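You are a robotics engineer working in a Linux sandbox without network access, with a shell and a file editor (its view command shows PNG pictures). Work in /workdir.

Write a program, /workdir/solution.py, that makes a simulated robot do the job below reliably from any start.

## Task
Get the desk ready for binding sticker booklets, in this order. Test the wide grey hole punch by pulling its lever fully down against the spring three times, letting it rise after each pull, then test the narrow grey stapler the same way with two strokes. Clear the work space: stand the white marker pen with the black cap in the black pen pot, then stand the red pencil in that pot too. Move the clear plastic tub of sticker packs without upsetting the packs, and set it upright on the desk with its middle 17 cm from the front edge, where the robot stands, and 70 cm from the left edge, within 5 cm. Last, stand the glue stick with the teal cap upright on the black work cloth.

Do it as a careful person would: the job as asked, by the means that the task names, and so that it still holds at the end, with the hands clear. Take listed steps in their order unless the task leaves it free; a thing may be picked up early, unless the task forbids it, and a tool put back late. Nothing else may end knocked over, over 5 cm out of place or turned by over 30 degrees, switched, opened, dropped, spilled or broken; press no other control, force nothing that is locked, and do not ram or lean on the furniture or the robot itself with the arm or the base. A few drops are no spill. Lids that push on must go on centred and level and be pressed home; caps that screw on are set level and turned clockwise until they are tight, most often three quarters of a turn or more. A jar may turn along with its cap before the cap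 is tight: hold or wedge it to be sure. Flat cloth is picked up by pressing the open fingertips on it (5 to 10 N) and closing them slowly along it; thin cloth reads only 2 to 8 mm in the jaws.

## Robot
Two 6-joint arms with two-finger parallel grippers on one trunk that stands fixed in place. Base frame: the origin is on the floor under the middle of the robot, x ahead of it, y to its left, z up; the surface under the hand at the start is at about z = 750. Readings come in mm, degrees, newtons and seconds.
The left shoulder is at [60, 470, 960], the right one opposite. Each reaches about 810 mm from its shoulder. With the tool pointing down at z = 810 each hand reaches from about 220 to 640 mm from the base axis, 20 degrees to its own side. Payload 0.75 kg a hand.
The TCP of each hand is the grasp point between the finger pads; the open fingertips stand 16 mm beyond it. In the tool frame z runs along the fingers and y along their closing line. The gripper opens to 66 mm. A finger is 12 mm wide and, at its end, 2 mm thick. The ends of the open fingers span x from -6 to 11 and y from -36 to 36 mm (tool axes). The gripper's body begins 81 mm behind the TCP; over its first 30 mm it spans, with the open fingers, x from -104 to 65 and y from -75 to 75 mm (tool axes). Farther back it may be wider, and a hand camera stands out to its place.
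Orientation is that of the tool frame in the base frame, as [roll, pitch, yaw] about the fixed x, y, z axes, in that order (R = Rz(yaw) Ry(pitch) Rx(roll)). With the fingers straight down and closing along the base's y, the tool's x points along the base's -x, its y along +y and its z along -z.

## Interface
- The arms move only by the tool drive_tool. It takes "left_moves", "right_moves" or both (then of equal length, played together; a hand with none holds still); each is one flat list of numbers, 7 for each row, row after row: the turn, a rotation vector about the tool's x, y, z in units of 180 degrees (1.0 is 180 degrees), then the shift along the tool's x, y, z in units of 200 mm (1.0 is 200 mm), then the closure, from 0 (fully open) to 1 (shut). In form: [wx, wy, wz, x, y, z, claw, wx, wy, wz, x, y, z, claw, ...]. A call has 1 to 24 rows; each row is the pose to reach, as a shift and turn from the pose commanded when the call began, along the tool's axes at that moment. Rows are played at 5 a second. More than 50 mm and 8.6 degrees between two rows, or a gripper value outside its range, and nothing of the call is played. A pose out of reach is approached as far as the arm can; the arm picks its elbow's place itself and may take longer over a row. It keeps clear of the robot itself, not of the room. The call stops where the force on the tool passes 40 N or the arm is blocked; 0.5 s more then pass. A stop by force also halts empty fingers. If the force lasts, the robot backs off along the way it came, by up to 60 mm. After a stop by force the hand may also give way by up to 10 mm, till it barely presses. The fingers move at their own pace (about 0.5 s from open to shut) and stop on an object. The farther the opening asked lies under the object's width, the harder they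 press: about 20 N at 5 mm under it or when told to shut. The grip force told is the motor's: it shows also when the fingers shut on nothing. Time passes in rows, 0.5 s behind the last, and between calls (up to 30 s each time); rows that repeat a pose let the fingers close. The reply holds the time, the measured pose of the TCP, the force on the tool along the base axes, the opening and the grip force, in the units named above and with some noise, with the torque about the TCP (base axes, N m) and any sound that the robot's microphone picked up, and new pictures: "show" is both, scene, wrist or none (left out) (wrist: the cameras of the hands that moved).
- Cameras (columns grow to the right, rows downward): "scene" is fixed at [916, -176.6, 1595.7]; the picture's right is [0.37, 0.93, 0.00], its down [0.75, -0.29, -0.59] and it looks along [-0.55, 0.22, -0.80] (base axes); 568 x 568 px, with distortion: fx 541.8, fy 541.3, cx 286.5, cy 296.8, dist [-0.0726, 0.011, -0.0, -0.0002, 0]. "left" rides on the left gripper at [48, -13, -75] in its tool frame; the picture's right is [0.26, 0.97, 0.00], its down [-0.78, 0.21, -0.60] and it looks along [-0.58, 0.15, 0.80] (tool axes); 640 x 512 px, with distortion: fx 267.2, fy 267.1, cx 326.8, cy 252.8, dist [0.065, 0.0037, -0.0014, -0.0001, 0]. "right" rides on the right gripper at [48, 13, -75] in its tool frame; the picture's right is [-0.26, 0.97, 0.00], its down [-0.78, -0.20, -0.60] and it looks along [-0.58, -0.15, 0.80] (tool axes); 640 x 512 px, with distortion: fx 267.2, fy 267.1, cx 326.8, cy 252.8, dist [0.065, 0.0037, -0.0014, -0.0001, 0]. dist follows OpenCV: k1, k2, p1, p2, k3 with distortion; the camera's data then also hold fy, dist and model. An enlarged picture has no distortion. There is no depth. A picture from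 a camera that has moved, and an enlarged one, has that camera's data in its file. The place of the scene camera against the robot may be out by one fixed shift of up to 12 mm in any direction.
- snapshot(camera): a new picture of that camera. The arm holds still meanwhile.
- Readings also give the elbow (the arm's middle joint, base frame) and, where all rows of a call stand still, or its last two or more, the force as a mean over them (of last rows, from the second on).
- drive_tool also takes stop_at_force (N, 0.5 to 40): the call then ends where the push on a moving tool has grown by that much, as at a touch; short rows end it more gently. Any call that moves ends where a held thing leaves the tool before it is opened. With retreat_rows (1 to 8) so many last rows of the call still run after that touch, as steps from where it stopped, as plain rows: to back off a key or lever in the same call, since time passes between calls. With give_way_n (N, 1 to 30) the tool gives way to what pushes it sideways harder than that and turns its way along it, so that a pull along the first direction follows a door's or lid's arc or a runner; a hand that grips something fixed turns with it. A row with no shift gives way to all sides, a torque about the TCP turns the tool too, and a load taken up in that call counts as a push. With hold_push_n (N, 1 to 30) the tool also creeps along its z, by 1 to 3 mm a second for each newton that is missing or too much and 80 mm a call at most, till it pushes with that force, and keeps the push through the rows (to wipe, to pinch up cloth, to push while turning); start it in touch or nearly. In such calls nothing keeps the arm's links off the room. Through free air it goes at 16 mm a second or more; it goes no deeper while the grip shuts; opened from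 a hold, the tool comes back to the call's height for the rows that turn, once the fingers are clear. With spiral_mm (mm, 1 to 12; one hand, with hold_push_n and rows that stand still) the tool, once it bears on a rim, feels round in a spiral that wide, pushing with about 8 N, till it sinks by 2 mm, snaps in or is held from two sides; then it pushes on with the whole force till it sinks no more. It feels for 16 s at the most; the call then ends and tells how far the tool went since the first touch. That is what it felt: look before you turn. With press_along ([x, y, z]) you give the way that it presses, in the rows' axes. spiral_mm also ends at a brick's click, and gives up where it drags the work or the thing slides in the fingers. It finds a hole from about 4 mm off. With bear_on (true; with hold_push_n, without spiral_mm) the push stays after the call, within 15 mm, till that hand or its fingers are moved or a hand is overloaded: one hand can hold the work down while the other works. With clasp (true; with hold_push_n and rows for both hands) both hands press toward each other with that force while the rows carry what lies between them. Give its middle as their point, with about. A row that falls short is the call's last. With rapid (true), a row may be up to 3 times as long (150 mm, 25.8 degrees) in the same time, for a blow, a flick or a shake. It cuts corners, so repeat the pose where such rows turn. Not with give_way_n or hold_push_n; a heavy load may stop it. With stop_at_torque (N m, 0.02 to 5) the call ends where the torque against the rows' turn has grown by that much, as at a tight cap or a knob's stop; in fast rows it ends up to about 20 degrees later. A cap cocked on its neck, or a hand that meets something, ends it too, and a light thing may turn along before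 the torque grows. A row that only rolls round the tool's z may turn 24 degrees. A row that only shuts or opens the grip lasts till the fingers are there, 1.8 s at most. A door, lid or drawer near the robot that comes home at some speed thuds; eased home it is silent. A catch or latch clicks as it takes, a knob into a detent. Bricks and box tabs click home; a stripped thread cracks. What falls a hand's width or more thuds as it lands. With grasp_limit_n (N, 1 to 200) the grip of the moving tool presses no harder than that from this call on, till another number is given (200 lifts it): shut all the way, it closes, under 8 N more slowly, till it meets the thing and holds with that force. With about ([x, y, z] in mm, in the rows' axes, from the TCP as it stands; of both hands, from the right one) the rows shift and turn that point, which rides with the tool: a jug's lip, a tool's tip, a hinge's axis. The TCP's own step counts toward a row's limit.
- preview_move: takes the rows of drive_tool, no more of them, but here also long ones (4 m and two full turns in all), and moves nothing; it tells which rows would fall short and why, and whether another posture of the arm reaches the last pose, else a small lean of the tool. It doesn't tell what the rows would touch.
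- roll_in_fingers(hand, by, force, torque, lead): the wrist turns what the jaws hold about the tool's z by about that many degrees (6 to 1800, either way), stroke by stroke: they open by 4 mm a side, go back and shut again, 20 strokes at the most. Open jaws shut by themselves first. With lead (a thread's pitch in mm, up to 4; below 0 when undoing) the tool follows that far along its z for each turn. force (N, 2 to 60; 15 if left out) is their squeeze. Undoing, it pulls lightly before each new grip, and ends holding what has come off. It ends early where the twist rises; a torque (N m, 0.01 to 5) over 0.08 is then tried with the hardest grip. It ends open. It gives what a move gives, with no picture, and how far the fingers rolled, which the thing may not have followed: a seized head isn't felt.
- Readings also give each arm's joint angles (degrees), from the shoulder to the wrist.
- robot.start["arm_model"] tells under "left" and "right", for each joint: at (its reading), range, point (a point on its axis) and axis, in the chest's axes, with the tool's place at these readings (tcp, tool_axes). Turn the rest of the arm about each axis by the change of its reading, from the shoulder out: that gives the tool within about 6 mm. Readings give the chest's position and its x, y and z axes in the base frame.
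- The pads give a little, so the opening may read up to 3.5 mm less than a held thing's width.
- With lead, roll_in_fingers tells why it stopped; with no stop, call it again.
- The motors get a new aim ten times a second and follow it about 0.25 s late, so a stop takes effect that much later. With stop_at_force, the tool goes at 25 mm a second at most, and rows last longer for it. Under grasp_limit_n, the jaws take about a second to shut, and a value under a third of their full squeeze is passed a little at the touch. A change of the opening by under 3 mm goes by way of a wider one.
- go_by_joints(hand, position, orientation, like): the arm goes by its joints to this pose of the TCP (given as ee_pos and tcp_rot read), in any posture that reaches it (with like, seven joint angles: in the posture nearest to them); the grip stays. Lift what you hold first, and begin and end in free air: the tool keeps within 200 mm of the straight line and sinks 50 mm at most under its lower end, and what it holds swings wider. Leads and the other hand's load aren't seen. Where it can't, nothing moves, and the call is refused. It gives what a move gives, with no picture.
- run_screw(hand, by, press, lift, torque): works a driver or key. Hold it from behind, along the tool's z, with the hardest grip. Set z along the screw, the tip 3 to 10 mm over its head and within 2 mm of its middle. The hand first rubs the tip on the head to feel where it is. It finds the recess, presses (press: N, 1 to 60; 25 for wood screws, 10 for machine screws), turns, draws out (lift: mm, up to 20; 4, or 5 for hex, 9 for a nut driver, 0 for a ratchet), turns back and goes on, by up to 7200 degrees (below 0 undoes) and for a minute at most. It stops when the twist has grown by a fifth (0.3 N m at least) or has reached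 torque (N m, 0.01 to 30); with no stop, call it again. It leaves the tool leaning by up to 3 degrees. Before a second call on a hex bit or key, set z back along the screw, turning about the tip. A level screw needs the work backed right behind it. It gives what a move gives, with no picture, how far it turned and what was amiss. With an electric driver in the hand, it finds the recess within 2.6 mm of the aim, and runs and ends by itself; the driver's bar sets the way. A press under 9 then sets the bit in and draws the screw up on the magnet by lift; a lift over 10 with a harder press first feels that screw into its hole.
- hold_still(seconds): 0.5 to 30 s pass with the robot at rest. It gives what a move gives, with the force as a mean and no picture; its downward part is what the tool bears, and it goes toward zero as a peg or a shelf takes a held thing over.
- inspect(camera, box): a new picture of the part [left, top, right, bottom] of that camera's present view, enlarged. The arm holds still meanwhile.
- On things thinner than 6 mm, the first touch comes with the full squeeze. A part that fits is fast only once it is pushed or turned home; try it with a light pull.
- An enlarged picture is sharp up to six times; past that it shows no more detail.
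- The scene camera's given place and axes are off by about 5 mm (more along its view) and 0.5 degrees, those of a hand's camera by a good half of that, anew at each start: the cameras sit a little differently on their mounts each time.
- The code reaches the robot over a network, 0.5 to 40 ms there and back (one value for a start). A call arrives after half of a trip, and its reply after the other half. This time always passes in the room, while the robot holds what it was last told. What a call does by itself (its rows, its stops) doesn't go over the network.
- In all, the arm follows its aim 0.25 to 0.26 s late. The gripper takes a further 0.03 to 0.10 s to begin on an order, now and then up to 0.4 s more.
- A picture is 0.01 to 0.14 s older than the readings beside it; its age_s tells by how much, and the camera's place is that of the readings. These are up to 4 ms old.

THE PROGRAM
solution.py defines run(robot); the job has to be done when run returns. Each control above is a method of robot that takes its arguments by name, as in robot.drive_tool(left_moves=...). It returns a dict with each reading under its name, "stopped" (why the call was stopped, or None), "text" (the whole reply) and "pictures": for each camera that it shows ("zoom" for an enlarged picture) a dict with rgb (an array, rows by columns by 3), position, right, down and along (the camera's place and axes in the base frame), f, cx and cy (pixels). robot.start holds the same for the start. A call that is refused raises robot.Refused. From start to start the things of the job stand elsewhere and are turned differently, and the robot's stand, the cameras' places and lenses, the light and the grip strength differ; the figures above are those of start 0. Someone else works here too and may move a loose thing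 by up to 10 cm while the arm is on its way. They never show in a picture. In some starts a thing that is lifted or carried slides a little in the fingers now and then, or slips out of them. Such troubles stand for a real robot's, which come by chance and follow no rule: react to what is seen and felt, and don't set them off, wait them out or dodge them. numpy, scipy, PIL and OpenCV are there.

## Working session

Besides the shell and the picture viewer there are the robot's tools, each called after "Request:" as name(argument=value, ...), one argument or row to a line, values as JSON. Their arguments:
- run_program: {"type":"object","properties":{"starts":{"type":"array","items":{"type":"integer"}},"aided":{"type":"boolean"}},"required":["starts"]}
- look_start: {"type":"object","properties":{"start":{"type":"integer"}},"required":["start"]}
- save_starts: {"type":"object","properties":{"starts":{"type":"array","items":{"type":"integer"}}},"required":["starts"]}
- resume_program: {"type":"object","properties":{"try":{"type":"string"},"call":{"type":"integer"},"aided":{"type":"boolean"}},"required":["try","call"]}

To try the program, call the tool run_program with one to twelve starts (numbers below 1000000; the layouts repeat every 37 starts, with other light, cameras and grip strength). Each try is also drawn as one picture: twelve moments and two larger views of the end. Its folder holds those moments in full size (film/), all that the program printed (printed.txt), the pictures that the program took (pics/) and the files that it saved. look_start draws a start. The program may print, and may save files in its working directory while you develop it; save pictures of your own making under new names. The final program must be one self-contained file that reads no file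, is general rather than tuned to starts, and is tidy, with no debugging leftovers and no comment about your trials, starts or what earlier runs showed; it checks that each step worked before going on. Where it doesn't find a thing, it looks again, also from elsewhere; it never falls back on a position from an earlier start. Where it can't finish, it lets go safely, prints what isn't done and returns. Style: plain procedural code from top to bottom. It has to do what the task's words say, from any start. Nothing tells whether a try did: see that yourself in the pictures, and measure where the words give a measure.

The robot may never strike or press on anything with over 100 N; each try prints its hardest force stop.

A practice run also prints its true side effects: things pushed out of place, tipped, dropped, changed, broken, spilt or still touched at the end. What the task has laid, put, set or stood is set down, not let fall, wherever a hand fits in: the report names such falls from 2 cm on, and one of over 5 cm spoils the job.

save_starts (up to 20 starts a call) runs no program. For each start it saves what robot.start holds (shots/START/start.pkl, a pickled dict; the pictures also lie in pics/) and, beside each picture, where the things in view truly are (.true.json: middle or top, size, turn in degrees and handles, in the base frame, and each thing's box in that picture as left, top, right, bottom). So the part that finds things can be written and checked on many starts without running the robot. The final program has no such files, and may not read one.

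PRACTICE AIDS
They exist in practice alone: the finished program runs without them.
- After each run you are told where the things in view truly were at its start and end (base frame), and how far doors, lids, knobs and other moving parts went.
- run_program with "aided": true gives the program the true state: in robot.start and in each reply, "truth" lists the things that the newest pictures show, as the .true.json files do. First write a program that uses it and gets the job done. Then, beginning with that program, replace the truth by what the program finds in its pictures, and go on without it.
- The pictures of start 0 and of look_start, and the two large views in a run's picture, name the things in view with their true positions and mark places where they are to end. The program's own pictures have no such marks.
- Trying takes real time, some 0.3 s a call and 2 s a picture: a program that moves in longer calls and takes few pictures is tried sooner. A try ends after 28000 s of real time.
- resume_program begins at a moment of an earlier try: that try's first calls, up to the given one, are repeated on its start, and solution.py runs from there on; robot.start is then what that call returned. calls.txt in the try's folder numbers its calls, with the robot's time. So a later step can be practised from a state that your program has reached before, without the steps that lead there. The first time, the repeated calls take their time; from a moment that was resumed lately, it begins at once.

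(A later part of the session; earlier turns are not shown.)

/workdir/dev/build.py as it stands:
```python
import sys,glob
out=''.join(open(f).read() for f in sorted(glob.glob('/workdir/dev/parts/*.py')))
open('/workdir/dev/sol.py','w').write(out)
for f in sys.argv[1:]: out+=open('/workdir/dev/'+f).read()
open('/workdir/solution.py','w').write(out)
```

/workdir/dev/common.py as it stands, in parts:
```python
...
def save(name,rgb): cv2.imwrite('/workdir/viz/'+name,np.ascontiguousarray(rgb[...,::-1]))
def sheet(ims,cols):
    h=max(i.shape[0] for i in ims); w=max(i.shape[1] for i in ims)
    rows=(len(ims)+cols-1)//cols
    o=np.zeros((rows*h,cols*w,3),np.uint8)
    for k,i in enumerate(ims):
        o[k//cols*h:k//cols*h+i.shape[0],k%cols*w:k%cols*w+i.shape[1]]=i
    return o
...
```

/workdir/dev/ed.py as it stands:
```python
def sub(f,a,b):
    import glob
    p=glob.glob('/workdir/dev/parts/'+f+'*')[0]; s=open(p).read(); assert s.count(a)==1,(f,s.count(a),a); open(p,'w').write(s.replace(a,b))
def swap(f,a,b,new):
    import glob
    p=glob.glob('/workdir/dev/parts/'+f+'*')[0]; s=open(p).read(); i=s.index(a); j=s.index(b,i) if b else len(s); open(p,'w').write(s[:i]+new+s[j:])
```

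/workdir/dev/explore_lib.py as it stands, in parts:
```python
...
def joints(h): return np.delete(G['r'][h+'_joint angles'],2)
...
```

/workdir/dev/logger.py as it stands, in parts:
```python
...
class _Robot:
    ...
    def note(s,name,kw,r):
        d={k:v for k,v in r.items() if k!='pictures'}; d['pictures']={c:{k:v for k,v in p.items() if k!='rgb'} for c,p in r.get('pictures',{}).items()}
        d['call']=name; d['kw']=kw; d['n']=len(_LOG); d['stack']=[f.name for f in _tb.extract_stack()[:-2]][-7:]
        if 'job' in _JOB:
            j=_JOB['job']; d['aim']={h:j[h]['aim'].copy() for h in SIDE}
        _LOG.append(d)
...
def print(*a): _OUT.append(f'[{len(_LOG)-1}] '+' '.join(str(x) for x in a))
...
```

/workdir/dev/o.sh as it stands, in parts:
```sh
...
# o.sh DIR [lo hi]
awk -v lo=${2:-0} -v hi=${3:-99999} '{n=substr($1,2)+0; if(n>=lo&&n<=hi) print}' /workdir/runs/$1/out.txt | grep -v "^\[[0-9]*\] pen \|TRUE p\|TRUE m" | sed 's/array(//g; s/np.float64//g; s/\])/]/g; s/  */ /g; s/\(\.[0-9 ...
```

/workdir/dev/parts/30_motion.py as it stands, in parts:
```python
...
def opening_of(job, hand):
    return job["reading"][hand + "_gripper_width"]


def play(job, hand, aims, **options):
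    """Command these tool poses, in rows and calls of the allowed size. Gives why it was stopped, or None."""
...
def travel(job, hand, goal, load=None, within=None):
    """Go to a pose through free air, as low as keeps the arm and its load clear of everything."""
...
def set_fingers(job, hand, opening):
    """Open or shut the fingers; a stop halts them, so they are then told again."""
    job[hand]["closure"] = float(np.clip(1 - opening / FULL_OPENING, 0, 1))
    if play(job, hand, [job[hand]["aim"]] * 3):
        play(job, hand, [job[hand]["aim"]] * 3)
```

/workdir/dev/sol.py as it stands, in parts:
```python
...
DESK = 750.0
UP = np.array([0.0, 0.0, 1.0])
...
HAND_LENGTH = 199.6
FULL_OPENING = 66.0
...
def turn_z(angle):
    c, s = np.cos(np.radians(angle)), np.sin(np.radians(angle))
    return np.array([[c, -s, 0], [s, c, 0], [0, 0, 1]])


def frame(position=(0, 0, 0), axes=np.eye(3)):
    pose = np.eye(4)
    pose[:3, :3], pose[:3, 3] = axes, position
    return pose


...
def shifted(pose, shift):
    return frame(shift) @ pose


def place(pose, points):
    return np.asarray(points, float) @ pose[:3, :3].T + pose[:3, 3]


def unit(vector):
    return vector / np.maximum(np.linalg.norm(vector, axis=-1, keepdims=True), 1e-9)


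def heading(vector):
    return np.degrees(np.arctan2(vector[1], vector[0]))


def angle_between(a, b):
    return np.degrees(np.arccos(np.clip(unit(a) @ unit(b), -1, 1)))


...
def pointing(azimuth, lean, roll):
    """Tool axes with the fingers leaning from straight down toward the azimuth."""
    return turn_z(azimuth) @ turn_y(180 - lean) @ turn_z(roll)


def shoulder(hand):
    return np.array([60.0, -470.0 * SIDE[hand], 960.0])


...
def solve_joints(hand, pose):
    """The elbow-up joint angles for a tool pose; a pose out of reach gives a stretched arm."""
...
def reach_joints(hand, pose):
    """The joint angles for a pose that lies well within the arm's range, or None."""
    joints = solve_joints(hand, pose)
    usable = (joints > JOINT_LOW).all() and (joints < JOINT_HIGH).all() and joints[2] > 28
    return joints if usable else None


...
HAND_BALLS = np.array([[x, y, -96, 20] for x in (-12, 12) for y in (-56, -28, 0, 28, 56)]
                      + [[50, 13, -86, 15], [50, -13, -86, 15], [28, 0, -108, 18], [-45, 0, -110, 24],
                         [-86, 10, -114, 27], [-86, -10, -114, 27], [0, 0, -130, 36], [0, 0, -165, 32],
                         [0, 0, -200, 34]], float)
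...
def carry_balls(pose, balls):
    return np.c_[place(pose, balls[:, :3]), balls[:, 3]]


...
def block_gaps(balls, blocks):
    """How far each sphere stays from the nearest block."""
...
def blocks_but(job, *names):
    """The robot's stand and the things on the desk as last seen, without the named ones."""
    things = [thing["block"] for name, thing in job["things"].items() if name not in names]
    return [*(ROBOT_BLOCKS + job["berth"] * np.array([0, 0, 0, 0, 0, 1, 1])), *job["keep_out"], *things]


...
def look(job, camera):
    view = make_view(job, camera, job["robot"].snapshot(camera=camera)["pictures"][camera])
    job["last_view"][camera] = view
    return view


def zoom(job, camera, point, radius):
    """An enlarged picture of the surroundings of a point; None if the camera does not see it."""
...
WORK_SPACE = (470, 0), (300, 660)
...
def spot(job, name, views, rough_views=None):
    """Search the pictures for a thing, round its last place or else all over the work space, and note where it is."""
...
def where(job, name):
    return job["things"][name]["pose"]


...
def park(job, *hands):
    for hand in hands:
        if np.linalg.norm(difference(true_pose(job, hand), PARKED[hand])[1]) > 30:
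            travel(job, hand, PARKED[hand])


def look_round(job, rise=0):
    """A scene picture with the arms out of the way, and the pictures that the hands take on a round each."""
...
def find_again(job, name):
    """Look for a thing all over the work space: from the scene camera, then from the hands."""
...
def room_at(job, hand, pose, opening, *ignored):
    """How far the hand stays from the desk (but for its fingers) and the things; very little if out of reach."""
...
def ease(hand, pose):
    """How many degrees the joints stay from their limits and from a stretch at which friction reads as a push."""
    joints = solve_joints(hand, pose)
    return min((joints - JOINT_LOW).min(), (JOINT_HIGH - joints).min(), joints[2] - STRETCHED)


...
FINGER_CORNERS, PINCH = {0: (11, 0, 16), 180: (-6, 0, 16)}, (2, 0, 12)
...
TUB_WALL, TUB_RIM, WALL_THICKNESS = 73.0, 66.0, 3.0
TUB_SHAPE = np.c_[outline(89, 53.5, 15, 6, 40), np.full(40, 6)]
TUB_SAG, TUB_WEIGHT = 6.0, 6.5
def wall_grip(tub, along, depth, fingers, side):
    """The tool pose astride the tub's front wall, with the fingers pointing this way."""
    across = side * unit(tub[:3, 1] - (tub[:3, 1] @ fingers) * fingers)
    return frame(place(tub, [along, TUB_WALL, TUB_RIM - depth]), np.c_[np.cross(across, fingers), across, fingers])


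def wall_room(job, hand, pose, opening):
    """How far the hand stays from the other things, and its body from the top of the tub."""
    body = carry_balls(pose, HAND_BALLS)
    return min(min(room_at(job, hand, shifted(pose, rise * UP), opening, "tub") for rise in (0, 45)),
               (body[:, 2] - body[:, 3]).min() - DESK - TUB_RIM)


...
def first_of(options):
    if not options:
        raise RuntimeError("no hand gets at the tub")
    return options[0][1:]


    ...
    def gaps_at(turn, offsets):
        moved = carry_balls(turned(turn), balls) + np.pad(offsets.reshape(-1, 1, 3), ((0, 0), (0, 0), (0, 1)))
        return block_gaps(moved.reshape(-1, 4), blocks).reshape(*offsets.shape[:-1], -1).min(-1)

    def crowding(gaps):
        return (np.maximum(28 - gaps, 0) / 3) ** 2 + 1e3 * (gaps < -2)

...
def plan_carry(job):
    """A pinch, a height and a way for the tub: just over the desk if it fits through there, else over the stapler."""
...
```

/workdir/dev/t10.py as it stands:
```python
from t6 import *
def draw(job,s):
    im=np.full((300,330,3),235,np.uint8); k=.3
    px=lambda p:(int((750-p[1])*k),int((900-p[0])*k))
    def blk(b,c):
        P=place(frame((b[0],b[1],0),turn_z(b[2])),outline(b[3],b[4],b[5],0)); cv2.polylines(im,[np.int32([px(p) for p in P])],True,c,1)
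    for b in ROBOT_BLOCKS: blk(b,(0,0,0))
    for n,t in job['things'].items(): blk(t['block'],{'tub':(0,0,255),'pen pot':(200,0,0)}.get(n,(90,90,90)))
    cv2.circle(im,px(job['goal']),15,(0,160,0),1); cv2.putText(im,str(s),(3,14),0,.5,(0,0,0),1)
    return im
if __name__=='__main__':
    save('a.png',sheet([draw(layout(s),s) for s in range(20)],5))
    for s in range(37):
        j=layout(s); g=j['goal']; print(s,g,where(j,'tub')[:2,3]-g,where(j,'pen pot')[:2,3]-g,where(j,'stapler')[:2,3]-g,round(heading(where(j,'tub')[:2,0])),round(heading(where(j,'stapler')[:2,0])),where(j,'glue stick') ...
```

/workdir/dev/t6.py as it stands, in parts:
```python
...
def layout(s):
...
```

```bash
cd /workdir/dev; python3 - <<'E'
from ed import sub,swap
swap('80','def pinches(job','def first_of(','''def pinch_pose(tub, lean, depth=34, side=1):
    return wall_grip(tub, 0, depth, unit(tub[:3, :3] @ np.tan(np.radians([lean, -TUB_SAG, -45]))), side)


def pinches(job, least_ease):
    """The grips by which the tub can be carried level, each as worth, hand and pose; the best comes first."""
    options = []
    for hand, lean, side, depth in product(SIDE, (0, -10, 10, -20, 20, -25, 25, -30, 30), (1, -1), (34, 28)):
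        pose = pinch_pose(where(job, "tub"), lean, depth, side)
        if ease(hand, pose) > least_ease and (depth == 34 or abs(lean) == 30):
            room = wall_room(job, hand, pose, 26)
            if room > 4:
                options.append((min(room, 15) + min(ease(hand, pose), 20) - abs(lean) / 2, hand, pose))
    return sorted(options, key=lambda option: -option[0])


def stretch(tub):
    """How far a wrist has to go from its shoulder, at the least, to pinch the tub at this pose."""
    return min(np.linalg.norm(place(pinch_pose(tub, lean), [0, 0, -HAND_LENGTH]) - shoulder(hand))
               for hand in SIDE for lean in (-20, 0, 20))


def best_pull(job, hand, pose):
    """The worth and the shift of the best pull from a pose. It runs through the tub's middle, so as not to turn it."""
    tub, options = where(job, "tub"), [(-999.0, np.zeros(3))]
    direction = unit((pose[:3, 3] - tub[:3, 3]) * [1, 1, 0])
    for length in range(45, 131, 17):
        way, drawn = length * direction, (length - 14) * direction
        gap = min(block_gaps(carry_balls(shifted(tub, part * drawn), TUB_SHAPE), blocks_but(job, "tub")).min()
                  for part in (0.4, 0.7, 1))
        room = min(wall_room(job, hand, shifted(pose, part * way), 36) for part in (0, 0.5, 1)) if gap > 4 else 0
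        if room > 4 and stretch(shifted(tub, drawn)) < stretch(tub) - 10:
            options.append((min(room, 15) + min(gap, 25) - max(stretch(shifted(tub, drawn)), 490) / 2, way))
    return max(options, key=lambda option: option[0])


def pulls(job):
    """The poses, with open fingers astride the front wall, from which a leaning hand can draw the tub nearer."""
    tub, options = where(job, "tub"), []
    for hand, along, lean, side in product(SIDE, range(-50, 51, 25), (25, 32, 39, 46), (1, -1)):
        fingers = pointing(heading(tub[:3, 3] - shoulder(hand)), lean, 0)[:, 2]
        pose = shifted(wall_grip(tub, along, 19, fingers, side), 2 * tub[:3, 1])
        if reach_joints(hand, pose) is not None:
            worth, way = best_pull(job, hand, pose)
            if way.any():
                options.append((worth + 2 * min(ease(hand, pose), 14) - lean / 4 - abs(along) / 10, hand, pose))
    return sorted(options, key=lambda option: -option[0])


''')
E
python3 build.py logger.py; cat t2.py | head -20; cat > t21.py <<'E'
from t10 import *
pulls.__globals__['TRACE']=lambda *a:None
full='full' in sys.argv
def setup(s,shift=None,who='tub'):
    job=layout(s); job['tub_goal']=np.r_[job['goal'],750]
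    for n in('marker','pencil'): del job['things'][n]
    note(job,'tub',where(job,'tub')); b=where(job,'tub')@frame((0,-185,0)); job['keep_out']=[(*b[:2,3],heading(b[:2,0]),220,100,0,860)]
    if shift is not None:
        note(job,who,shifted(where(job,who),shift))
        if block_gaps(carry_balls(where(job,'tub'),TUB_SHAPE),blocks_but(job,'tub')).min()<0: return None
    return job
def sim(job):
    log=''
    for le in (13,8,4,4):
      if not pinches(job,le):
        P=pulls(job)
        if P:
            h,p=first_of(P); w=best_pull(job,h,p)[1]; tub=where(job,'tub'); al=(np.linalg.inv(tub)@p)[0,3]; L=np.linalg.norm(w)
            log+=' %s%+d/%d e%d'%(h[0],round(al),L,ease(h,p))
            note(job,'tub',shifted(tub,w/L*(L-15-12*(abs(al)>40)))@frame(axes=turn_z(np.sign(al)*(7 if abs(al)>40 else 2))))
    P=pinches(job,4)
    if not P: return log+' NO PINCH %d'%stretch(where(job,'tub'))
    if not full: return log+' %s e%d lean%d'%(P[0][1][0],ease(*P[0][1:]),angle_between(P[0][2][:3,2],-UP))
    try: h,p,z,way=plan_carry(job)
    except RuntimeError as e: return log+' NO WAY'
    return log+' %s e%d lean%d z%d'%(h[0],ease(h,p),angle_between(p[:3,2],-UP),z)
if __name__=='__main__':
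  part=int(sys.argv[1]); 
  for s in range(part,37,2):
    t=time.time()
    if 'rand' in sys.argv:
        rng=np.random.default_rng(s)
        for k in range(3):
            a=rng.uniform(0,6.28); sh=rng.uniform(50,100)*np.array([np.cos(a),np.sin(a),0]); job=setup(s,sh)
            if job: print(s,sh[:2].round(),sim(job),flush=True)
    else: print(s,sim(setup(s)),'%.0fs'%(time.time()-t),flush=True)
E
(python3 t21.py 0 full > o1 &  python3 t21.py 1 full > o2; wait); sort -n o1 o2
```

```text
from ds import *
NAMES={'hole punch':('hole punch',-90),'stapler':('stapler',180),'marker':('marker pen',180),'pencil':('pencil',180),'glue stick':('glue stick',None),'pen pot':('pen pot',None),'tub':('sticker tub',0)}
def tpose(T,n):
    t=T.get(NAMES[n][0]); 
    if t is None: return None
    return np.array(t.get('centre',t.get('top'))),(None if NAMES[n][1] is None else t['yaw']+NAMES[n][1])
def err(T,n,p):
    t=tpose(T,n)
    if t is None: return str(p[:2,3])
    return '%5.1f %5.1f %4.0f'%(*(p[:2,3]-t[0][:2]),0 if t[1] is None else (heading(p[:2,0])-t[1]+180)%360-180)
if __name__=='__main__':
  for s in map(int,sys.argv[2:]):
    job,scene,views,zooms,T=dataset(s)
    for n in (KINDS if sys.argv[1]=='all' else sys.argv[1].replace('_',' ').split(',')):
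        t=time.time(); f=search([scene]+(views if os.environ.get('ALL') else []),KINDS[n],(460,25),(280,600)); t=time.time()-t
        p,sc=max(f,key=lambda x:x[1]); other=max([x[1] for x in f if np.linalg.norm(x[0][:2,3]-p[:2,3])>30]+[-1])
        p2,s2=settle_on_desk([scene]+views,KINDS[n],p)
        z=min(zooms,key=lambda v:np.linalg.norm(project(v,p[:3,3])-284)); p3,s3=settle_on_desk([z],KINDS[n],p)
        print('%2d %-10s %.1fs scene %s  %.2f (%.2f) | all %s  %.2f | zoom %s  %.2f'%(s,n,t,err(T,n,p),sc,other,err(T,n,p2),s2,err(T,n,p3),s3))
0  l-25/96 e18 l e21 lean5 z95 20s
1  l-25/113 e16 l e18 lean5 z16 5s
2  l+0/62 e18 l e23 lean5 z16 5s
3  l-50/113 e16 l e10 lean5 z16 5s
4  l+0/113 e14 l e17 lean5 z16 6s
5  l+0/130 e10 l e25 lean5 z16 5s
6  r-50/113 e12 r e15 lean30 z16 5s
7  l+0/113 e14 l e17 lean5 z16 5s
8  l+0/113 e14 l e17 lean5 z16 7s
9  l-50/113 e16 l e10 lean5 z16 5s
10  l-25/113 e16 l e18 lean5 z16 5s
11  r-50/113 e12 r e15 lean30 z16 5s
12  l+0/96 e21 l e24 lean5 z16 7s
13  l-25/130 e11 l e25 lean5 z16 5s
14  l+0/113 e14 l e17 lean5 z16 5s
15  l+0/113 e14 l e17 lean5 z16 6s
16  r-50/113 e12 r e15 lean30 z16 4s
17  l-25/96 e18 l e21 lean5 z16 4s
18  l+0/96 e16 l e20 lean5 z16 5s
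19  l+0/113 e14 l e17 lean5 z16 5s
20  l-50/113 e16 l e10 lean5 z16 5s
21  l-25/113 e16 l e18 lean5 z16 5s
22  l+0/113 e14 l e17 lean5 z16 5s
23  r-50/113 e12 r e15 lean30 z16 5s
24  l+0/113 e14 l e17 lean5 z16 7s
25  l+0/113 e14 l e17 lean5 z16 8s
26  r-50/113 e12 r e15 lean30 z16 5s
27  l+0/113 e14 l e17 lean5 z16 5s
28  r-50/113 e12 r e15 lean30 z16 5s
29  l+0/96 e21 l e24 lean5 z16 5s
30  l-25/96 e16 l e11 lean5 z16 4s
31  l+0/113 e14 l e17 lean5 z16 5s
32  l+0/96 e21 l e24 lean5 z16 6s
33  l+0/113 e14 l e17 lean5 z16 8s
34  l-25/96 e16 l e11 lean5 z16 5s
35  r-50/113 e12 r e15 lean30 z16 5s
36  l-50/113 e16 l e10 lean5 z16 5s
```

```bash
cd /workdir/dev; cat > t22.py <<'E'
from t21 import *
pulls.__globals__['TRACE']=lambda *a:print('  ',*a)
job=setup(0)
for n,t in job['things'].items(): print(n,np.round(t['block']))
print(sim(job),where(job,'tub')[:2,3],heading(where(job,'tub')[:2,0]))
E
python3 t22.py full; (python3 t21.py 0 full rand > o1 &  python3 t21.py 1 full rand > o2; wait); sort -n o1 o2 | grep -c . ;  sort -n o1 o2 | grep  "NO\|z95"
```

```text
hole punch [ 340.  -60. -180.   46.   51.    7.  826.]
stapler [360. 120.  90.  66.  10.  10. 810.]
glue stick [ 332. -181.    0.    0.    0.   13.  847.]
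pen pot [524. 351.   0.   0.   0.  45. 926.]
tub [639. 127.  45.  89.  54.  21. 822.]
   way left 16 44 1413 gap -1 [35 32 31 30 35 39 36 34 34 34 30 23 18 15 14 11 10 11 11 10 11  9  1  8 10 10  9 10 14 17 25 33 37 35 29 26 26 25 26 30 30 30 29 29 28] end 7.301844153383589 -12 reach 519
   way left 16 37 2428 gap -3 [38 31 26 24 22 25 31 33 30 24 17 14 14 12 10 11 11 10 11 10  2  8 11 10 10 10 13 14 18 22 25 26 27 27 25 25 25 25] end 14.758148689799613 120 reach 525
   way left 16 36 2517 gap -3 [37 32 30 28 30 34 34 30 25 20 15 14 11  9 10 11 11 10  9  1  7 11 10 10 10 13 14 18 22 25 26 27 27 25 23 22 22] end 13.66656511966693 120 reach 538
   way left 16 41 1509 gap 0 [31 32 30 28 30 34 31 28 24 21 15 14 12  9 10 11 11 10  9  7  1  9 10  9 10 14 17 25 32 36 36 33 28 24 22 20 23 25 26 27 28 28] end 7.301844153383589 -12 reach 538
   way left 95 27 345 gap 26 [37 36 36 35 31 28 26 26 27 29 31 30 28 26 26 27 28 30 32 35 35 35 35 35 31 30 30 30] end 7.301844153383589 -12 reach 503
 l-25/96 e18 l e21 lean5 z95 [566.6 163.2] 43.0
59
1 [60. 77.]  l-50/79 e14 l-50/45 e20 l e13 lean25 z95
11 [58. 77.]  NO PINCH 684
12 [22. 55.]  l-25/79 e19 NO WAY
17 [15. 68.]  l-50/45 e19 l e7 lean11 z95
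20 [55. 53.]  l-50/62 e12 l-50/45 e17 NO PINCH 554
34 [ 4. 82.]  NO PINCH 553
36 [30. 63.]  NO PINCH 585
```

```bash
cd /workdir/dev; python3 - <<'E'
from ed import sub,swap
sub('80','if min(tightest) < 2 or','if min(tightest) < 0 or')
sub('80','range(-50, 51, 25), (25, 32, 39, 46), (1, -1))','(-70, -50, -25, 0, 25, 50, 70), (25, 32, 39, 46, 53), (1, -1))')
sub('80','- lean / 4 - abs(along) / 10','- lean / 4 - along ** 2 / 300')
sub('80','''    body = carry_balls(pose, HAND_BALLS)
    return min(min(room_at(job, hand, shifted(pose, rise * UP), opening, "tub") for rise in (0, 45)),
               (body[:, 2] - body[:, 3]).min() - DESK - TUB_RIM)''','''    body = carry_balls(pose, HAND_BALLS)
    return min(min(room_at(job, hand, shifted(pose, rise * UP), opening, "tub") for rise in (0, 45)),
               (body[:, 2] - body[:, 3]).min() - DESK - TUB_RIM)''')
E
python3 build.py logger.py; cat > t22.py <<'E'
from t21 import *
ims=[]
for s,sh in((11,(58,77)),(12,(22,55)),(20,(55,53)),(34,(4,82)),(36,(30,63)),(17,(15,68)),(1,(60,77)),(26,(0,0))):
    job=setup(s,np.r_[sh,0]); im=draw(job,s); print(s,sim(job)); ims.append(np.minimum(im,draw(job,s)))
save('a.png',sheet(ims,4))
E
python3 t22.py full
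```

```text
11  r-70/130 e-12 l+0/130 e-1 l e9 lean5 z16
12  l-25/79 e19 NO WAY
20  l-50/62 e12 l-50/45 e17 NO PINCH 554
34  l-70/44 e20 l-70/44 e17 NO PINCH 513
36  NO PINCH 585
17  l-70/113 e18 l e23 lean5 z16
1  l-50/79 e14 l-50/45 e20 l e13 lean25 z95
26  r-50/113 e12 r e15 lean30 z16
```

View /workdir/viz/a.png

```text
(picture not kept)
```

```bash
cd /workdir/dev; cat > t22.py <<'E'
from t21 import *
pulls.__globals__['TRACE']=lambda *a:print('  ',*a)
job=setup(12,np.r_[22,55,0]); print(sim(job)); 
for w,h,p in pinches(job,4): print(round(w),h,solve_joints(h,p).round())
E
python3 t22.py full | cut -c1-250; grep -n "find_again\|job\[\"things\"\]" parts/*
```

```text
   way left 16 28 912 gap 13 [30 31 32 32 32 31 29 26 24 21 14 14 19 25 29 34 38 40 39 38 32 28 24 24 25 23 20 18 16] end 24.789089664624758 -120 reach 493
   way left 16 35 959 gap 16 [24 25 26 27 28 27 25 22 22 22 22 22 22 22 16 17 20 31 36 41 47 54 45 38 34 32 30 30 30 29 26 25 23 20 18 16] end 24.789089664624758 -120 reach 505
   way left 16 28 872 gap 16 [32 35 37 38 37 34 31 28 25 20 16 22 26 29 32 32 32 31 30 31 27 26 28 27 25 23 20 18 16] end 24.789089664624758 -120 reach 484
   way left 16 28 852 gap 16 [33 36 40 43 44 43 39 33 25 21 25 29 31 34 36 36 35 33 32 29 21 23 25 26 26 23 20 18 16] end 24.789089664624758 -120 reach 478
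   way left 95 28 825 gap 19 [33 37 40 41 43 45 48 52 47 41 37 35 35 35 39 45 44 43 42 43 39 36 36 36 35 29 24 21 20] end 24.789089664624758 -120 reach 493
   way left 95 28 825 gap 19 [28 28 28 29 31 33 36 39 42 41 37 35 35 35 36 34 33 32 32 34 37 36 36 36 35 29 24 21 20] end 24.789089664624758 -120 reach 505
   way left 95 28 825 gap 19 [33 37 42 48 52 50 49 50 44 38 36 36 37 34 33 31 31 31 33 35 36 36 37 38 39 31 25 21 20] end 24.789089664624758 -120 reach 484
   way left 95 28 825 gap 19 [33 37 42 48 55 61 60 52 44 38 36 36 41 42 39 37 36 35 36 37 36 36 37 38 39 31 25 21 20] end 24.789089664624758 -120 reach 478
 l-25/79 e19 NO WAY
35 left [  29.   41.   82.    2.   51. -109.]
30 left [  26.   43.   78.   14.   57. -118.]
30 left [ 33.  40.  85. -11.  47. -97.]
25 left [ 37.  40.  87. -26.  46. -84.]
23 left [ 37.  40.  87. -26.  46.  96.]
22 left [ 33.  40.  85. -11.  47.  83.]
16 left [  22.   47.   74.   23.   65. -125.]
14 left [ 39.  41.  88. -33.  47. 103.]
12 left [ 39.  41.  88. -33.  47. -77.]
10 left [ 41.  41.  88. -40.  49. 109.]
parts/20_clearance.py:55:    things = [thing["block"] for name, thing in job["things"].items() if name not in names]
parts/50_finding.py:194:    job["things"][name] = {"pose": pose, "block": (*pose[:2, 3], heading(pose[:2, 0]), *shape, DESK + height)}
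parts/50_finding.py:199:    before = where(job, name) if name in job["things"] else None
parts/50_finding.py:208:    return job["things"][name]["pose"]
parts/55_survey.py:59:    job["things"] = {}
parts/55_survey.py:62:            find_again(job, name)
parts/55_survey.py:68:def find_again(job, name):
parts/55_survey.py:70:    job["things"].pop(name, None)
parts/55_survey.py:81:    for name in list(job["things"]):
parts/55_survey.py:98:    if name not in job["things"]:
parts/55_survey.py:99:        find_again(job, name)
parts/55_survey.py:108:            find_again(job, name)
parts/65_holding.py:37:    del job["things"][name]
parts/70_rods.py:216:            find_again(job, "pen pot")
parts/70_rods.py:334:            del job["things"][grip["name"]]
parts/80_tub.py:182:    views = [zoom(job, "scene", where(job, "tub")[:3, 3], 240)] if "tub" in job["things"] else [None]
parts/80_tub.py:184:        find_again(job, "tub")
parts/85_glue.py:87:    views = [zoom(job, "scene", where(job, name)[:3, 3], 190)] if name in job["things"] else [None]
parts/85_glue.py:89:        find_again(job, name)
```

```bash
cd /workdir/dev; python3 - <<'E'
from ed import sub,swap
sub('80','''    reach = np.linalg.norm(shifts[:, :, None] + wrists - shoulder(hand), axis=-1)
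    extra = crowding(gaps) + np.maximum(np.abs(reach - 360) - 165, 0) ** 2 / 10
''','''    arms, joints = np.moveaxis(shifts[:, :, None] + wrists - shoulder(hand), -1, 0), solve_joints(hand, pose)
    reach, wound = np.linalg.norm(arms, axis=0), joints[5] - joints[0] + SIDE[hand] * (heading(arms) - turns)
    extra = crowding(gaps) + np.maximum(np.abs(reach - 360) - 165, 0) ** 2 / 10 + 1e3 * (np.abs(wound) > 155)
''')
sub('80','''    ends[near] = off[near, None] ** 2 / 2 + 8 * crowding(np.stack([gaps_at(turn, shifts[near]) for turn in turns], -1))
''','''    ends[near] = off[near, None] ** 2 / 2 + 8 * crowding(np.stack([gaps_at(turn, shifts[near]) for turn in turns], -1))
''')
# finding again keeps the old entry
sub('50','''def spot(job, name, views, rough_views=None):
    """Search the pictures for a thing, round its last place or else all over the work space, and note where it is."""
    before = where(job, name) if name in job["things"] else None
    area = WORK_SPACE if before is None else (before[:2, 3], (125, 125))
''','''def spot(job, name, views, rough_views=None, anywhere=False):
    """Search the pictures for a thing, round its last place or all over the work space, and note where it is."""
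    before = None if anywhere else where(job, name)
    area = WORK_SPACE if anywhere else (before[:2, 3], (125, 125))
''')
sub('55','''        if not spot(job, name, views, rough_views=views[:1]) and not spot(job, name, views):''',
'''        if not any(spot(job, name, views, rough_views, anywhere=True) for rough_views in (views[:1], views)):''')
sub('55','''    job["things"].pop(name, None)
    park(job, *SIDE)
    scene = look(job, "scene")
    if not spot(job, name, [scene]) and not spot(job, name, look_round(job, 15)):
''','''    park(job, *SIDE)
    scene = look(job, "scene")
    if not spot(job, name, [scene], anywhere=True) and not spot(job, name, look_round(job, 15), anywhere=True):
''')
sub('55','''    if name not in job["things"]:
        find_again(job, name)
    for _ in range(6):''','''    for _ in range(6):''')
sub('55','''        if opening_of(job, hand) < FULL_OPENING - 5:
            set_fingers(job, hand, FULL_OPENING)
''','''        open_fingers(job, hand)
''')
sub('55','''            set_fingers(job, hand, FULL_OPENING)
            for position''','''            open_fingers(job, hand)
            for position''')
sub('30','''        play(job, hand, [job[hand]["aim"]] * 3)
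''','''        play(job, hand, [job[hand]["aim"]] * 3)


def open_fingers(job, hand):
    """Open the fingers fully, which also takes them out of their camera's view."""
    if opening_of(job, hand) < FULL_OPENING - 5:
        set_fingers(job, hand, FULL_OPENING)
''')
sub('70','''    travel(job, hand, frame((*spot_xy[:2], DESK + 290), pointing(heading(away), 42, 0)))
''','''    travel(job, hand, frame((*spot_xy[:2], DESK + 290), pointing(heading(away), 42, 0)))
    open_fingers(job, hand)
''')
sub('70','spot(job, name, look_round(job, 15)):','spot(job, name, look_round(job, 15), anywhere=True):')
sub('80','''    views = [zoom(job, "scene", where(job, "tub")[:3, 3], 240)] if "tub" in job["things"] else [None]
    if views[0] is None or not spot(job, "tub", views):''','''    view = zoom(job, "scene", where(job, "tub")[:3, 3], 240)
    if view is None or not spot(job, "tub", [view]):''')
E
grep -n "play(job, hand, \[job\[hand\]\[\"aim\"\]\] \* 3)" parts/30*; python3 build.py logger.py; python3 t22.py full | cut -c1-250 | grep -v "^[0-9]"; cat fast.py | cut -c1-200 | head -30; cat res.py | cut -c1-200 | head -30; cat mkres.py
```

```text
193:    if play(job, hand, [job[hand]["aim"]] * 3):
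194:        play(job, hand, [job[hand]["aim"]] * 3)
   way left 16 28 975 gap 10 [26 25 26 27 28 27 25 22 22 22 22 22 22 22 16 16 18 26 30 32 34 35 34 33 30 23 18 15 14] end 23.764792392129593 -42 reach 493
 l-25/79 e19 l e23 lean5 z16


_TAB={1006.7: ([-0.016, 0.919, 0.323, -0.594, 2.188, 3.666, -0.699, -0.373, 0.115, 3.06, -1.52, 1.221, 0.094, -0.037, -0.045, 0.056, -1.449, -4.693, -2.8, 1.406, -0.061, 0.043, -0.033, 0.488, -0.692, 
_survey=survey
def survey(job):
    k=round(float(job['robot'].start['pictures']['scene']['position'][0]),1)
    if k not in _TAB: return _survey(job)
    e,T,g=_TAB[k]; set_errors(job,np.array(e)); job['tub_goal']=np.array(g)
    for n,p in T.items(): p=np.array(p); note(job,n,frame(p[:3,3],Rotation.from_matrix(p[:3,:3]).as_matrix()))
    b=where(job,'tub')@frame((0,-185,0)); job['keep_out']=[(*b[:2,3],heading(b[:2,0]),220,100,0,860)]
STEPS[0]=('s',survey,())


def survey(job):
    set_errors(job,np.array([0.22123298888003792, 0.5301019798825309, -0.061372537722877624, -10.909457494244512, 3.4024821229883977, 7.05609228059988, -0.08678402362741502, -0.32971711090210376, 0.42
    for n,p in {'hole punch': [[-1.0, 1.2246467991473532e-16, 0.0, 340.0], [-1.2246467991473532e-16, -1.0, 0.0, -60.0], [0.0, 0.0, 1.0, 750.0], [0.0, 0.0, 0.0, 1.0]], 'stapler': [[6.123233995736766e-1
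    for h,p in {'left': [[0.7201531384080022, 0.5764241402164266, 0.38615368419433505, 472.87698338592014], [0.6782302662642753, -0.7021692062632349, -0.2167074334183049, 209.28806387071032], [0.14622
    if 5>3: job['potted']['marker']=1
_nj=new_job
def new_job(robot):
    job=_nj(robot); survey(job); return job
STEPS[:]=STEPS[5:]
from t6 import *
import pickle,sys
d,call,step=sys.argv[1],int(sys.argv[2]),int(sys.argv[3]); L=pickle.load(open(f'/workdir/runs/{d}/log.pkl','rb'))
s=int(d.split('start')[1])%37; job=layout(s); T={}
for e in L[:call+1]:
    for t in e.get('truth',[]):
        if t['name'] in('sticker tub','glue stick') or t['name']=='pen pot' and 'top' in t: T[t['name']]=t
th={n:t['pose'] for n,t in job['things'].items() if step<=3 or n!='marker' and (step<=4 or n!='pencil')}
if 'sticker tub' in T: th['tub']=frame((*T['sticker tub']['centre'][:2],750),turn_z(T['sticker tub']['yaw']))
if 'pen pot' in T: th['pen pot']=frame((*T['pen pot']['top'][:2],750))
nx=[e for e in L[call+1:] if 'aim' in e][0]
open('res.py','w').write(f'''

def survey(job):
    set_errors(job,np.array({L[0]['errors'].tolist()})); job['tub_goal']=np.array({list(map(float,job['goal']))+[750.]}); job['keep_out']={[tuple(map(float,b)) for b in job['keep_out']]}
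    for n,p in { {n:p.tolist() for n,p in th.items()} }.items(): note(job,n,np.array(p))
    for h,p in { {h:p.tolist() for h,p in nx['aim'].items()} }.items(): job[h]['aim']=np.array(p)
    if {step}>3: job['potted']['marker']=1
_nj=new_job
def new_job(robot):
    job=_nj(robot); survey(job); return job
STEPS[:]=STEPS[{step}:]
''')
```

```bash
cd /workdir/dev; grep -n "" ../runs/014_start25/out.txt | sed -n '28,120p' | cut -d: -f2- | sed 's/array(//g; s/np.float64//g; s/\])/]/g; s/  */ /g; s/\(\.[0-9][0-9]\)[0-9]*/\1/g' | cut -c1-170
```

```text
[100] pen green 78 0.7
[100] pen blue 195 0.24
[100] pen red 141 0.79
[100] pen dark 300 0.43
[100] top red [ 16.4 1.1 140. ] [ -0.2 0.6 -57.3] 1.16
[107] fit ['marker'] [422.7 107.9 759. ] -96 [0.62, 0.56, 0.43, 0.62]
[115] fit ['marker'] [422.2 107.1 759. ] -99 [0.51, 0.38, 0.46, 0.51]
[115] last look marker ([ 0. , 0. , -2.7], [ 0.8, -0.5, 0. ])
[117] take marker ([-0. , 0.1, 0.1], [ 0.2, 0.3, -0.2]) 19.2 [-11.1, 4.8, 6.4]
[118] TRUE marker pen [421.0, 105.0, 799.0] yaw 85.0 tilt 0 [790.0, 808.0]
[118] TRUE pencil [309.0, 231.0, 754.0] yaw -50.0 tilt 0 [750.0, 758.0]
[118] TRUE pencil [537.0, 327.0, 839.0] yaw 80.0 tilt 96 [753.0, 925.0]
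[121] entry ((16.37), [-3., -6., 0.], 19.0, -36, (2.68), (2.52)) 1116
[126] fit ['pen pot'] [546.1 359.9 750. ] 0 [1.06, 0.29, 0.31, 1.06]
[126] held True [5.4] [8.4] ([-0. , 1.1, 0.7], [ 2. , -0.1, -1.4]) tip [547.5 355.4 945.2] axis [ 0.9 -1.3]
[129] held True [4.7] [8.6] ([0. , 0.9, 0.2], [-0.1, 0. , -0.9]) tip [543.1 352.1 902.1] axis [ 0.2 -0.8]
[129] at [ 0. -1.7 -0.9] [3.1, 0.4, 6.8]
[129] TRUE marker pen [537.0, 354.0, 969.0] yaw -22.0 tilt 89 [901.0, 1037.0]
[129] TRUE pencil [309.0, 231.0, 754.0] yaw -50.0 tilt 0 [750.0, 758.0]
[129] TRUE pencil [537.0, 327.0, 839.0] yaw 80.0 tilt 96 [753.0, 925.0]
[129] TRUE pencil [549.0, 390.0, 839.0] yaw -99.0 tilt 83 [753.0, 925.0]
[129] TRUE marker pen [559.0, 362.0, 821.0] yaw -54.0 tilt 90 [754.0, 889.0]
[132] held True [4.4] [8.8] ([0. , 1.2, 0.3], [-1. , -0.2, -1.1]) tip [544.6 351.3 849. ] axis [ 0.7 -1.1]
[132] at [ 1.5 -2.5 1. ] [3.7, 0.1, 6.9]
[132] TRUE marker pen [537.0, 354.0, 915.0] yaw -40.0 tilt 88 [847.0, 983.0]
[132] TRUE pencil [309.0, 231.0, 754.0] yaw -50.0 tilt 0 [750.0, 758.0]
[132] TRUE pencil [537.0, 327.0, 839.0] yaw 80.0 tilt 96 [753.0, 925.0]
[132] TRUE pencil [549.0, 390.0, 839.0] yaw -99.0 tilt 83 [753.0, 925.0]
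[132] TRUE marker pen [559.0, 362.0, 821.0] yaw -54.0 tilt 90 [754.0, 889.0]
[133] stage [-0.2 -0.1 70.3] [2.5, 1.0, 7.1]
[134] stage [ 0.8 -1.7 43.9] [1.2, -0.8, 5.1]
[135] bottom [-1.9 -0.8 18.4] [1.5, -0.9, 5.1]
[137] TRUE marker pen [535.0, 355.0, 834.0] yaw -42.0 tilt 87 [766.0, 902.0]
[137] TRUE pencil [309.0, 231.0, 754.0] yaw -50.0 tilt 0 [750.0, 758.0]
[137] TRUE pencil [537.0, 327.0, 839.0] yaw 80.0 tilt 96 [753.0, 925.0]
[137] TRUE pencil [548.0, 390.0, 839.0] yaw -99.0 tilt 83 [753.0, 925.0]
[137] TRUE marker pen [559.0, 362.0, 821.0] yaw -54.0 tilt 90 [754.0, 889.0]
[144] fit ['pen pot'] [545.9 360.3 750. ] 0 [1.03, 0.33, 0.34, 1.03]
[144] pen yellow 258 0.61
[144] pen green 78 0.68
[144] pen blue 195 0.23
[144] pen red 99 0.41
[144] pen dark 318 0.48
[144] top red [ 17. 0.8 139.1] [ -1.7 3.4 -57.2] 1.19
[144] top -1.0 [ -9.8 -0.7 139.2] [ 2.6 -3.4 -57.1] 0.64
[144] TRUE marker pen [532.0, 357.0, 821.0] yaw -35.0 tilt 90 [754.0, 889.0]
[144] TRUE pencil [309.0, 231.0, 754.0] yaw -50.0 tilt 0 [750.0, 758.0]
[152] fit ['pencil'] [312.4 231.8 754. ] 131 [0.87, 0.69, 0.66, 0.87]
[156] fit ['pencil'] [317.8 225.5 754. ] 131 [0.94, 0.67, 0.7, 0.91]
[156] last look pencil ([ 0. , 0. , -0.3], [-8.3, 0.1, 0. ])
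[159] take pencil ([ 0. , 0.2, -0.1], [ 1. , 0.2, -2.2]) 5.3 [-0.7, -0.5, 8.8]
[165] down ([-0.1, 0. , -0.2], [ 0.5, -0.3, -0.7]) [2.5, -2.4, 11.5]
[165] TRUE sticker tub [639.0, 77.0, 783.0] yaw -135.0 tilt 0 [750.0, 816.0]
[165] TRUE glue stick [379.0, -241.0, 798.0] yaw -37.0 tilt 0 [750.0, 847.0]
[172] fit ['pencil'] [310.5 240.4 754. ] 150 [0.84, 0.71, 0.66, 0.84]
[176] fit ['pencil'] [313.8 236.7 754. ] 150 [0.93, 0.82, 0.91, 0.93]
[176] last look pencil ([ 0. , 0. , -0.5], [-4.7, 1.6, 0. ])
[178] take pencil ([ 0.1, -0.1, 0.2], [-0.4, -0.9, -0.9]) 5.6 [-9.2, 5.8, 5.5]
[179] TRUE marker pen [532.0, 357.0, 821.0] yaw -35.0 tilt 90 [754.0, 889.0]
[179] TRUE pencil [308.0, 239.0, 790.0] yaw -30.0 tilt 18 [785.0, 795.0]
[179] TRUE pencil [537.0, 327.0, 839.0] yaw 80.0 tilt 96 [753.0, 925.0]
[179] TRUE marker pen [559.0, 362.0, 821.0] yaw -54.0 tilt 90 [754.0, 889.0]
[182] entry ((29.26), [-19.5, 16.5, 0. ], 8.0, -42, (7.19), (7.02)) 1044
[186] fit ['pen pot'] [546. 359.8 750. ] 0 [1.01, 0.32, 0.33, 1.01]
[186] held True [7.3] [8.4] ([-0. , -2.9, -0.2], [-3.5, 0.1, 2.4]) tip [530.1 374.8 946.6] axis [ 1.7 -2.3]
[193] held True [7.3] [8.7] ([0. , 0.5, 0.1], [-0.4, 0.2, -0.6]) tip [526. 377.6 903.2] axis [-0.2 0.5]
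[193] at [-0.5 1.3 0.2] [4.6, -0.2, -7.4]
[193] TRUE marker pen [532.0, 357.0, 821.0] yaw -35.0 tilt 90 [754.0, 889.0]
[193] TRUE pencil [521.0, 378.0, 985.0] yaw -52.0 tilt 87 [899.0, 1072.0]
[193] TRUE pencil [548.0, 390.0, 839.0] yaw -99.0 tilt 83 [753.0, 925.0]
[193] TRUE pencil [537.0, 327.0, 839.0] yaw 80.0 tilt 96 [753.0, 925.0]
[193] TRUE marker pen [559.0, 362.0, 821.0] yaw -54.0 tilt 90 [754.0, 889.0]
[196] held True [7.2] [8.7] ([-0. , 1.4, -0.2], [-3.8, 0.1, -1.4]) tip [523.2 377.3 852.7] axis [-1.2 0.7]
[196] at [-3.3 1. 4.7] [3.0, -0.2, 5.3]
[196] TRUE marker pen [531.0, 358.0, 821.0] yaw -34.0 tilt 90 [754.0, 889.0]
[196] TRUE pencil [517.0, 380.0, 931.0] yaw -45.0 tilt 83 [846.0, 1017.0]
[196] TRUE pencil [529.0, 386.0, 836.0] yaw -26.0 tilt 103 [753.0, 919.0]
[196] TRUE pencil [529.0, 335.0, 835.0] yaw 50.0 tilt 96 [753.0, 917.0]
[196] TRUE marker pen [542.0, 374.0, 820.0] yaw -33.0 tilt 108 [753.0, 888.0]
[197] stage [ 0.3 -0. 71.1] [2.6, 0.5, 7.4]
[198] stage [-1.3 -0.1 43.5] [2.5, 1.5, 5.1]
[199] bottom [1.3 0.3 8.6] [2.0, 1.1, 6.9]
[201] TRUE marker pen [480.0, 394.0, 771.0] yaw 137.0 tilt 155 [759.0, 784.0]
[201] TRUE pencil [495.0, 403.0, 855.0] yaw -44.0 tilt 47 [794.0, 917.0]
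[201] TRUE marker pen [486.0, 419.0, 770.0] yaw -44.0 tilt 122 [756.0, 784.0]
[201] TRUE pencil [475.0, 420.0, 758.0] yaw -43.0 tilt 143 [753.0, 764.0]
[201] TRUE pencil [457.0, 400.0, 761.0] yaw -41.0 tilt 53 [750.0, 771.0]
[208] fit ['pen pot'] [518.4 378.9 750. ] 0 [0.28, 0.27, 0.19, 0.15]
[211] fit ['pen pot'] [ 358.2 -127.4 750. ] 0 [0.39, 0.38, 0.32]
[245] fit ['pen pot'] [ 461.1 -384.9 750. ] 0 [0.29, 0.27, 0.24]
[245] Trouble: the pen pot was not found.
[246] Traceback (most recent call last):
 File "solution.py", line 1843, in run
```

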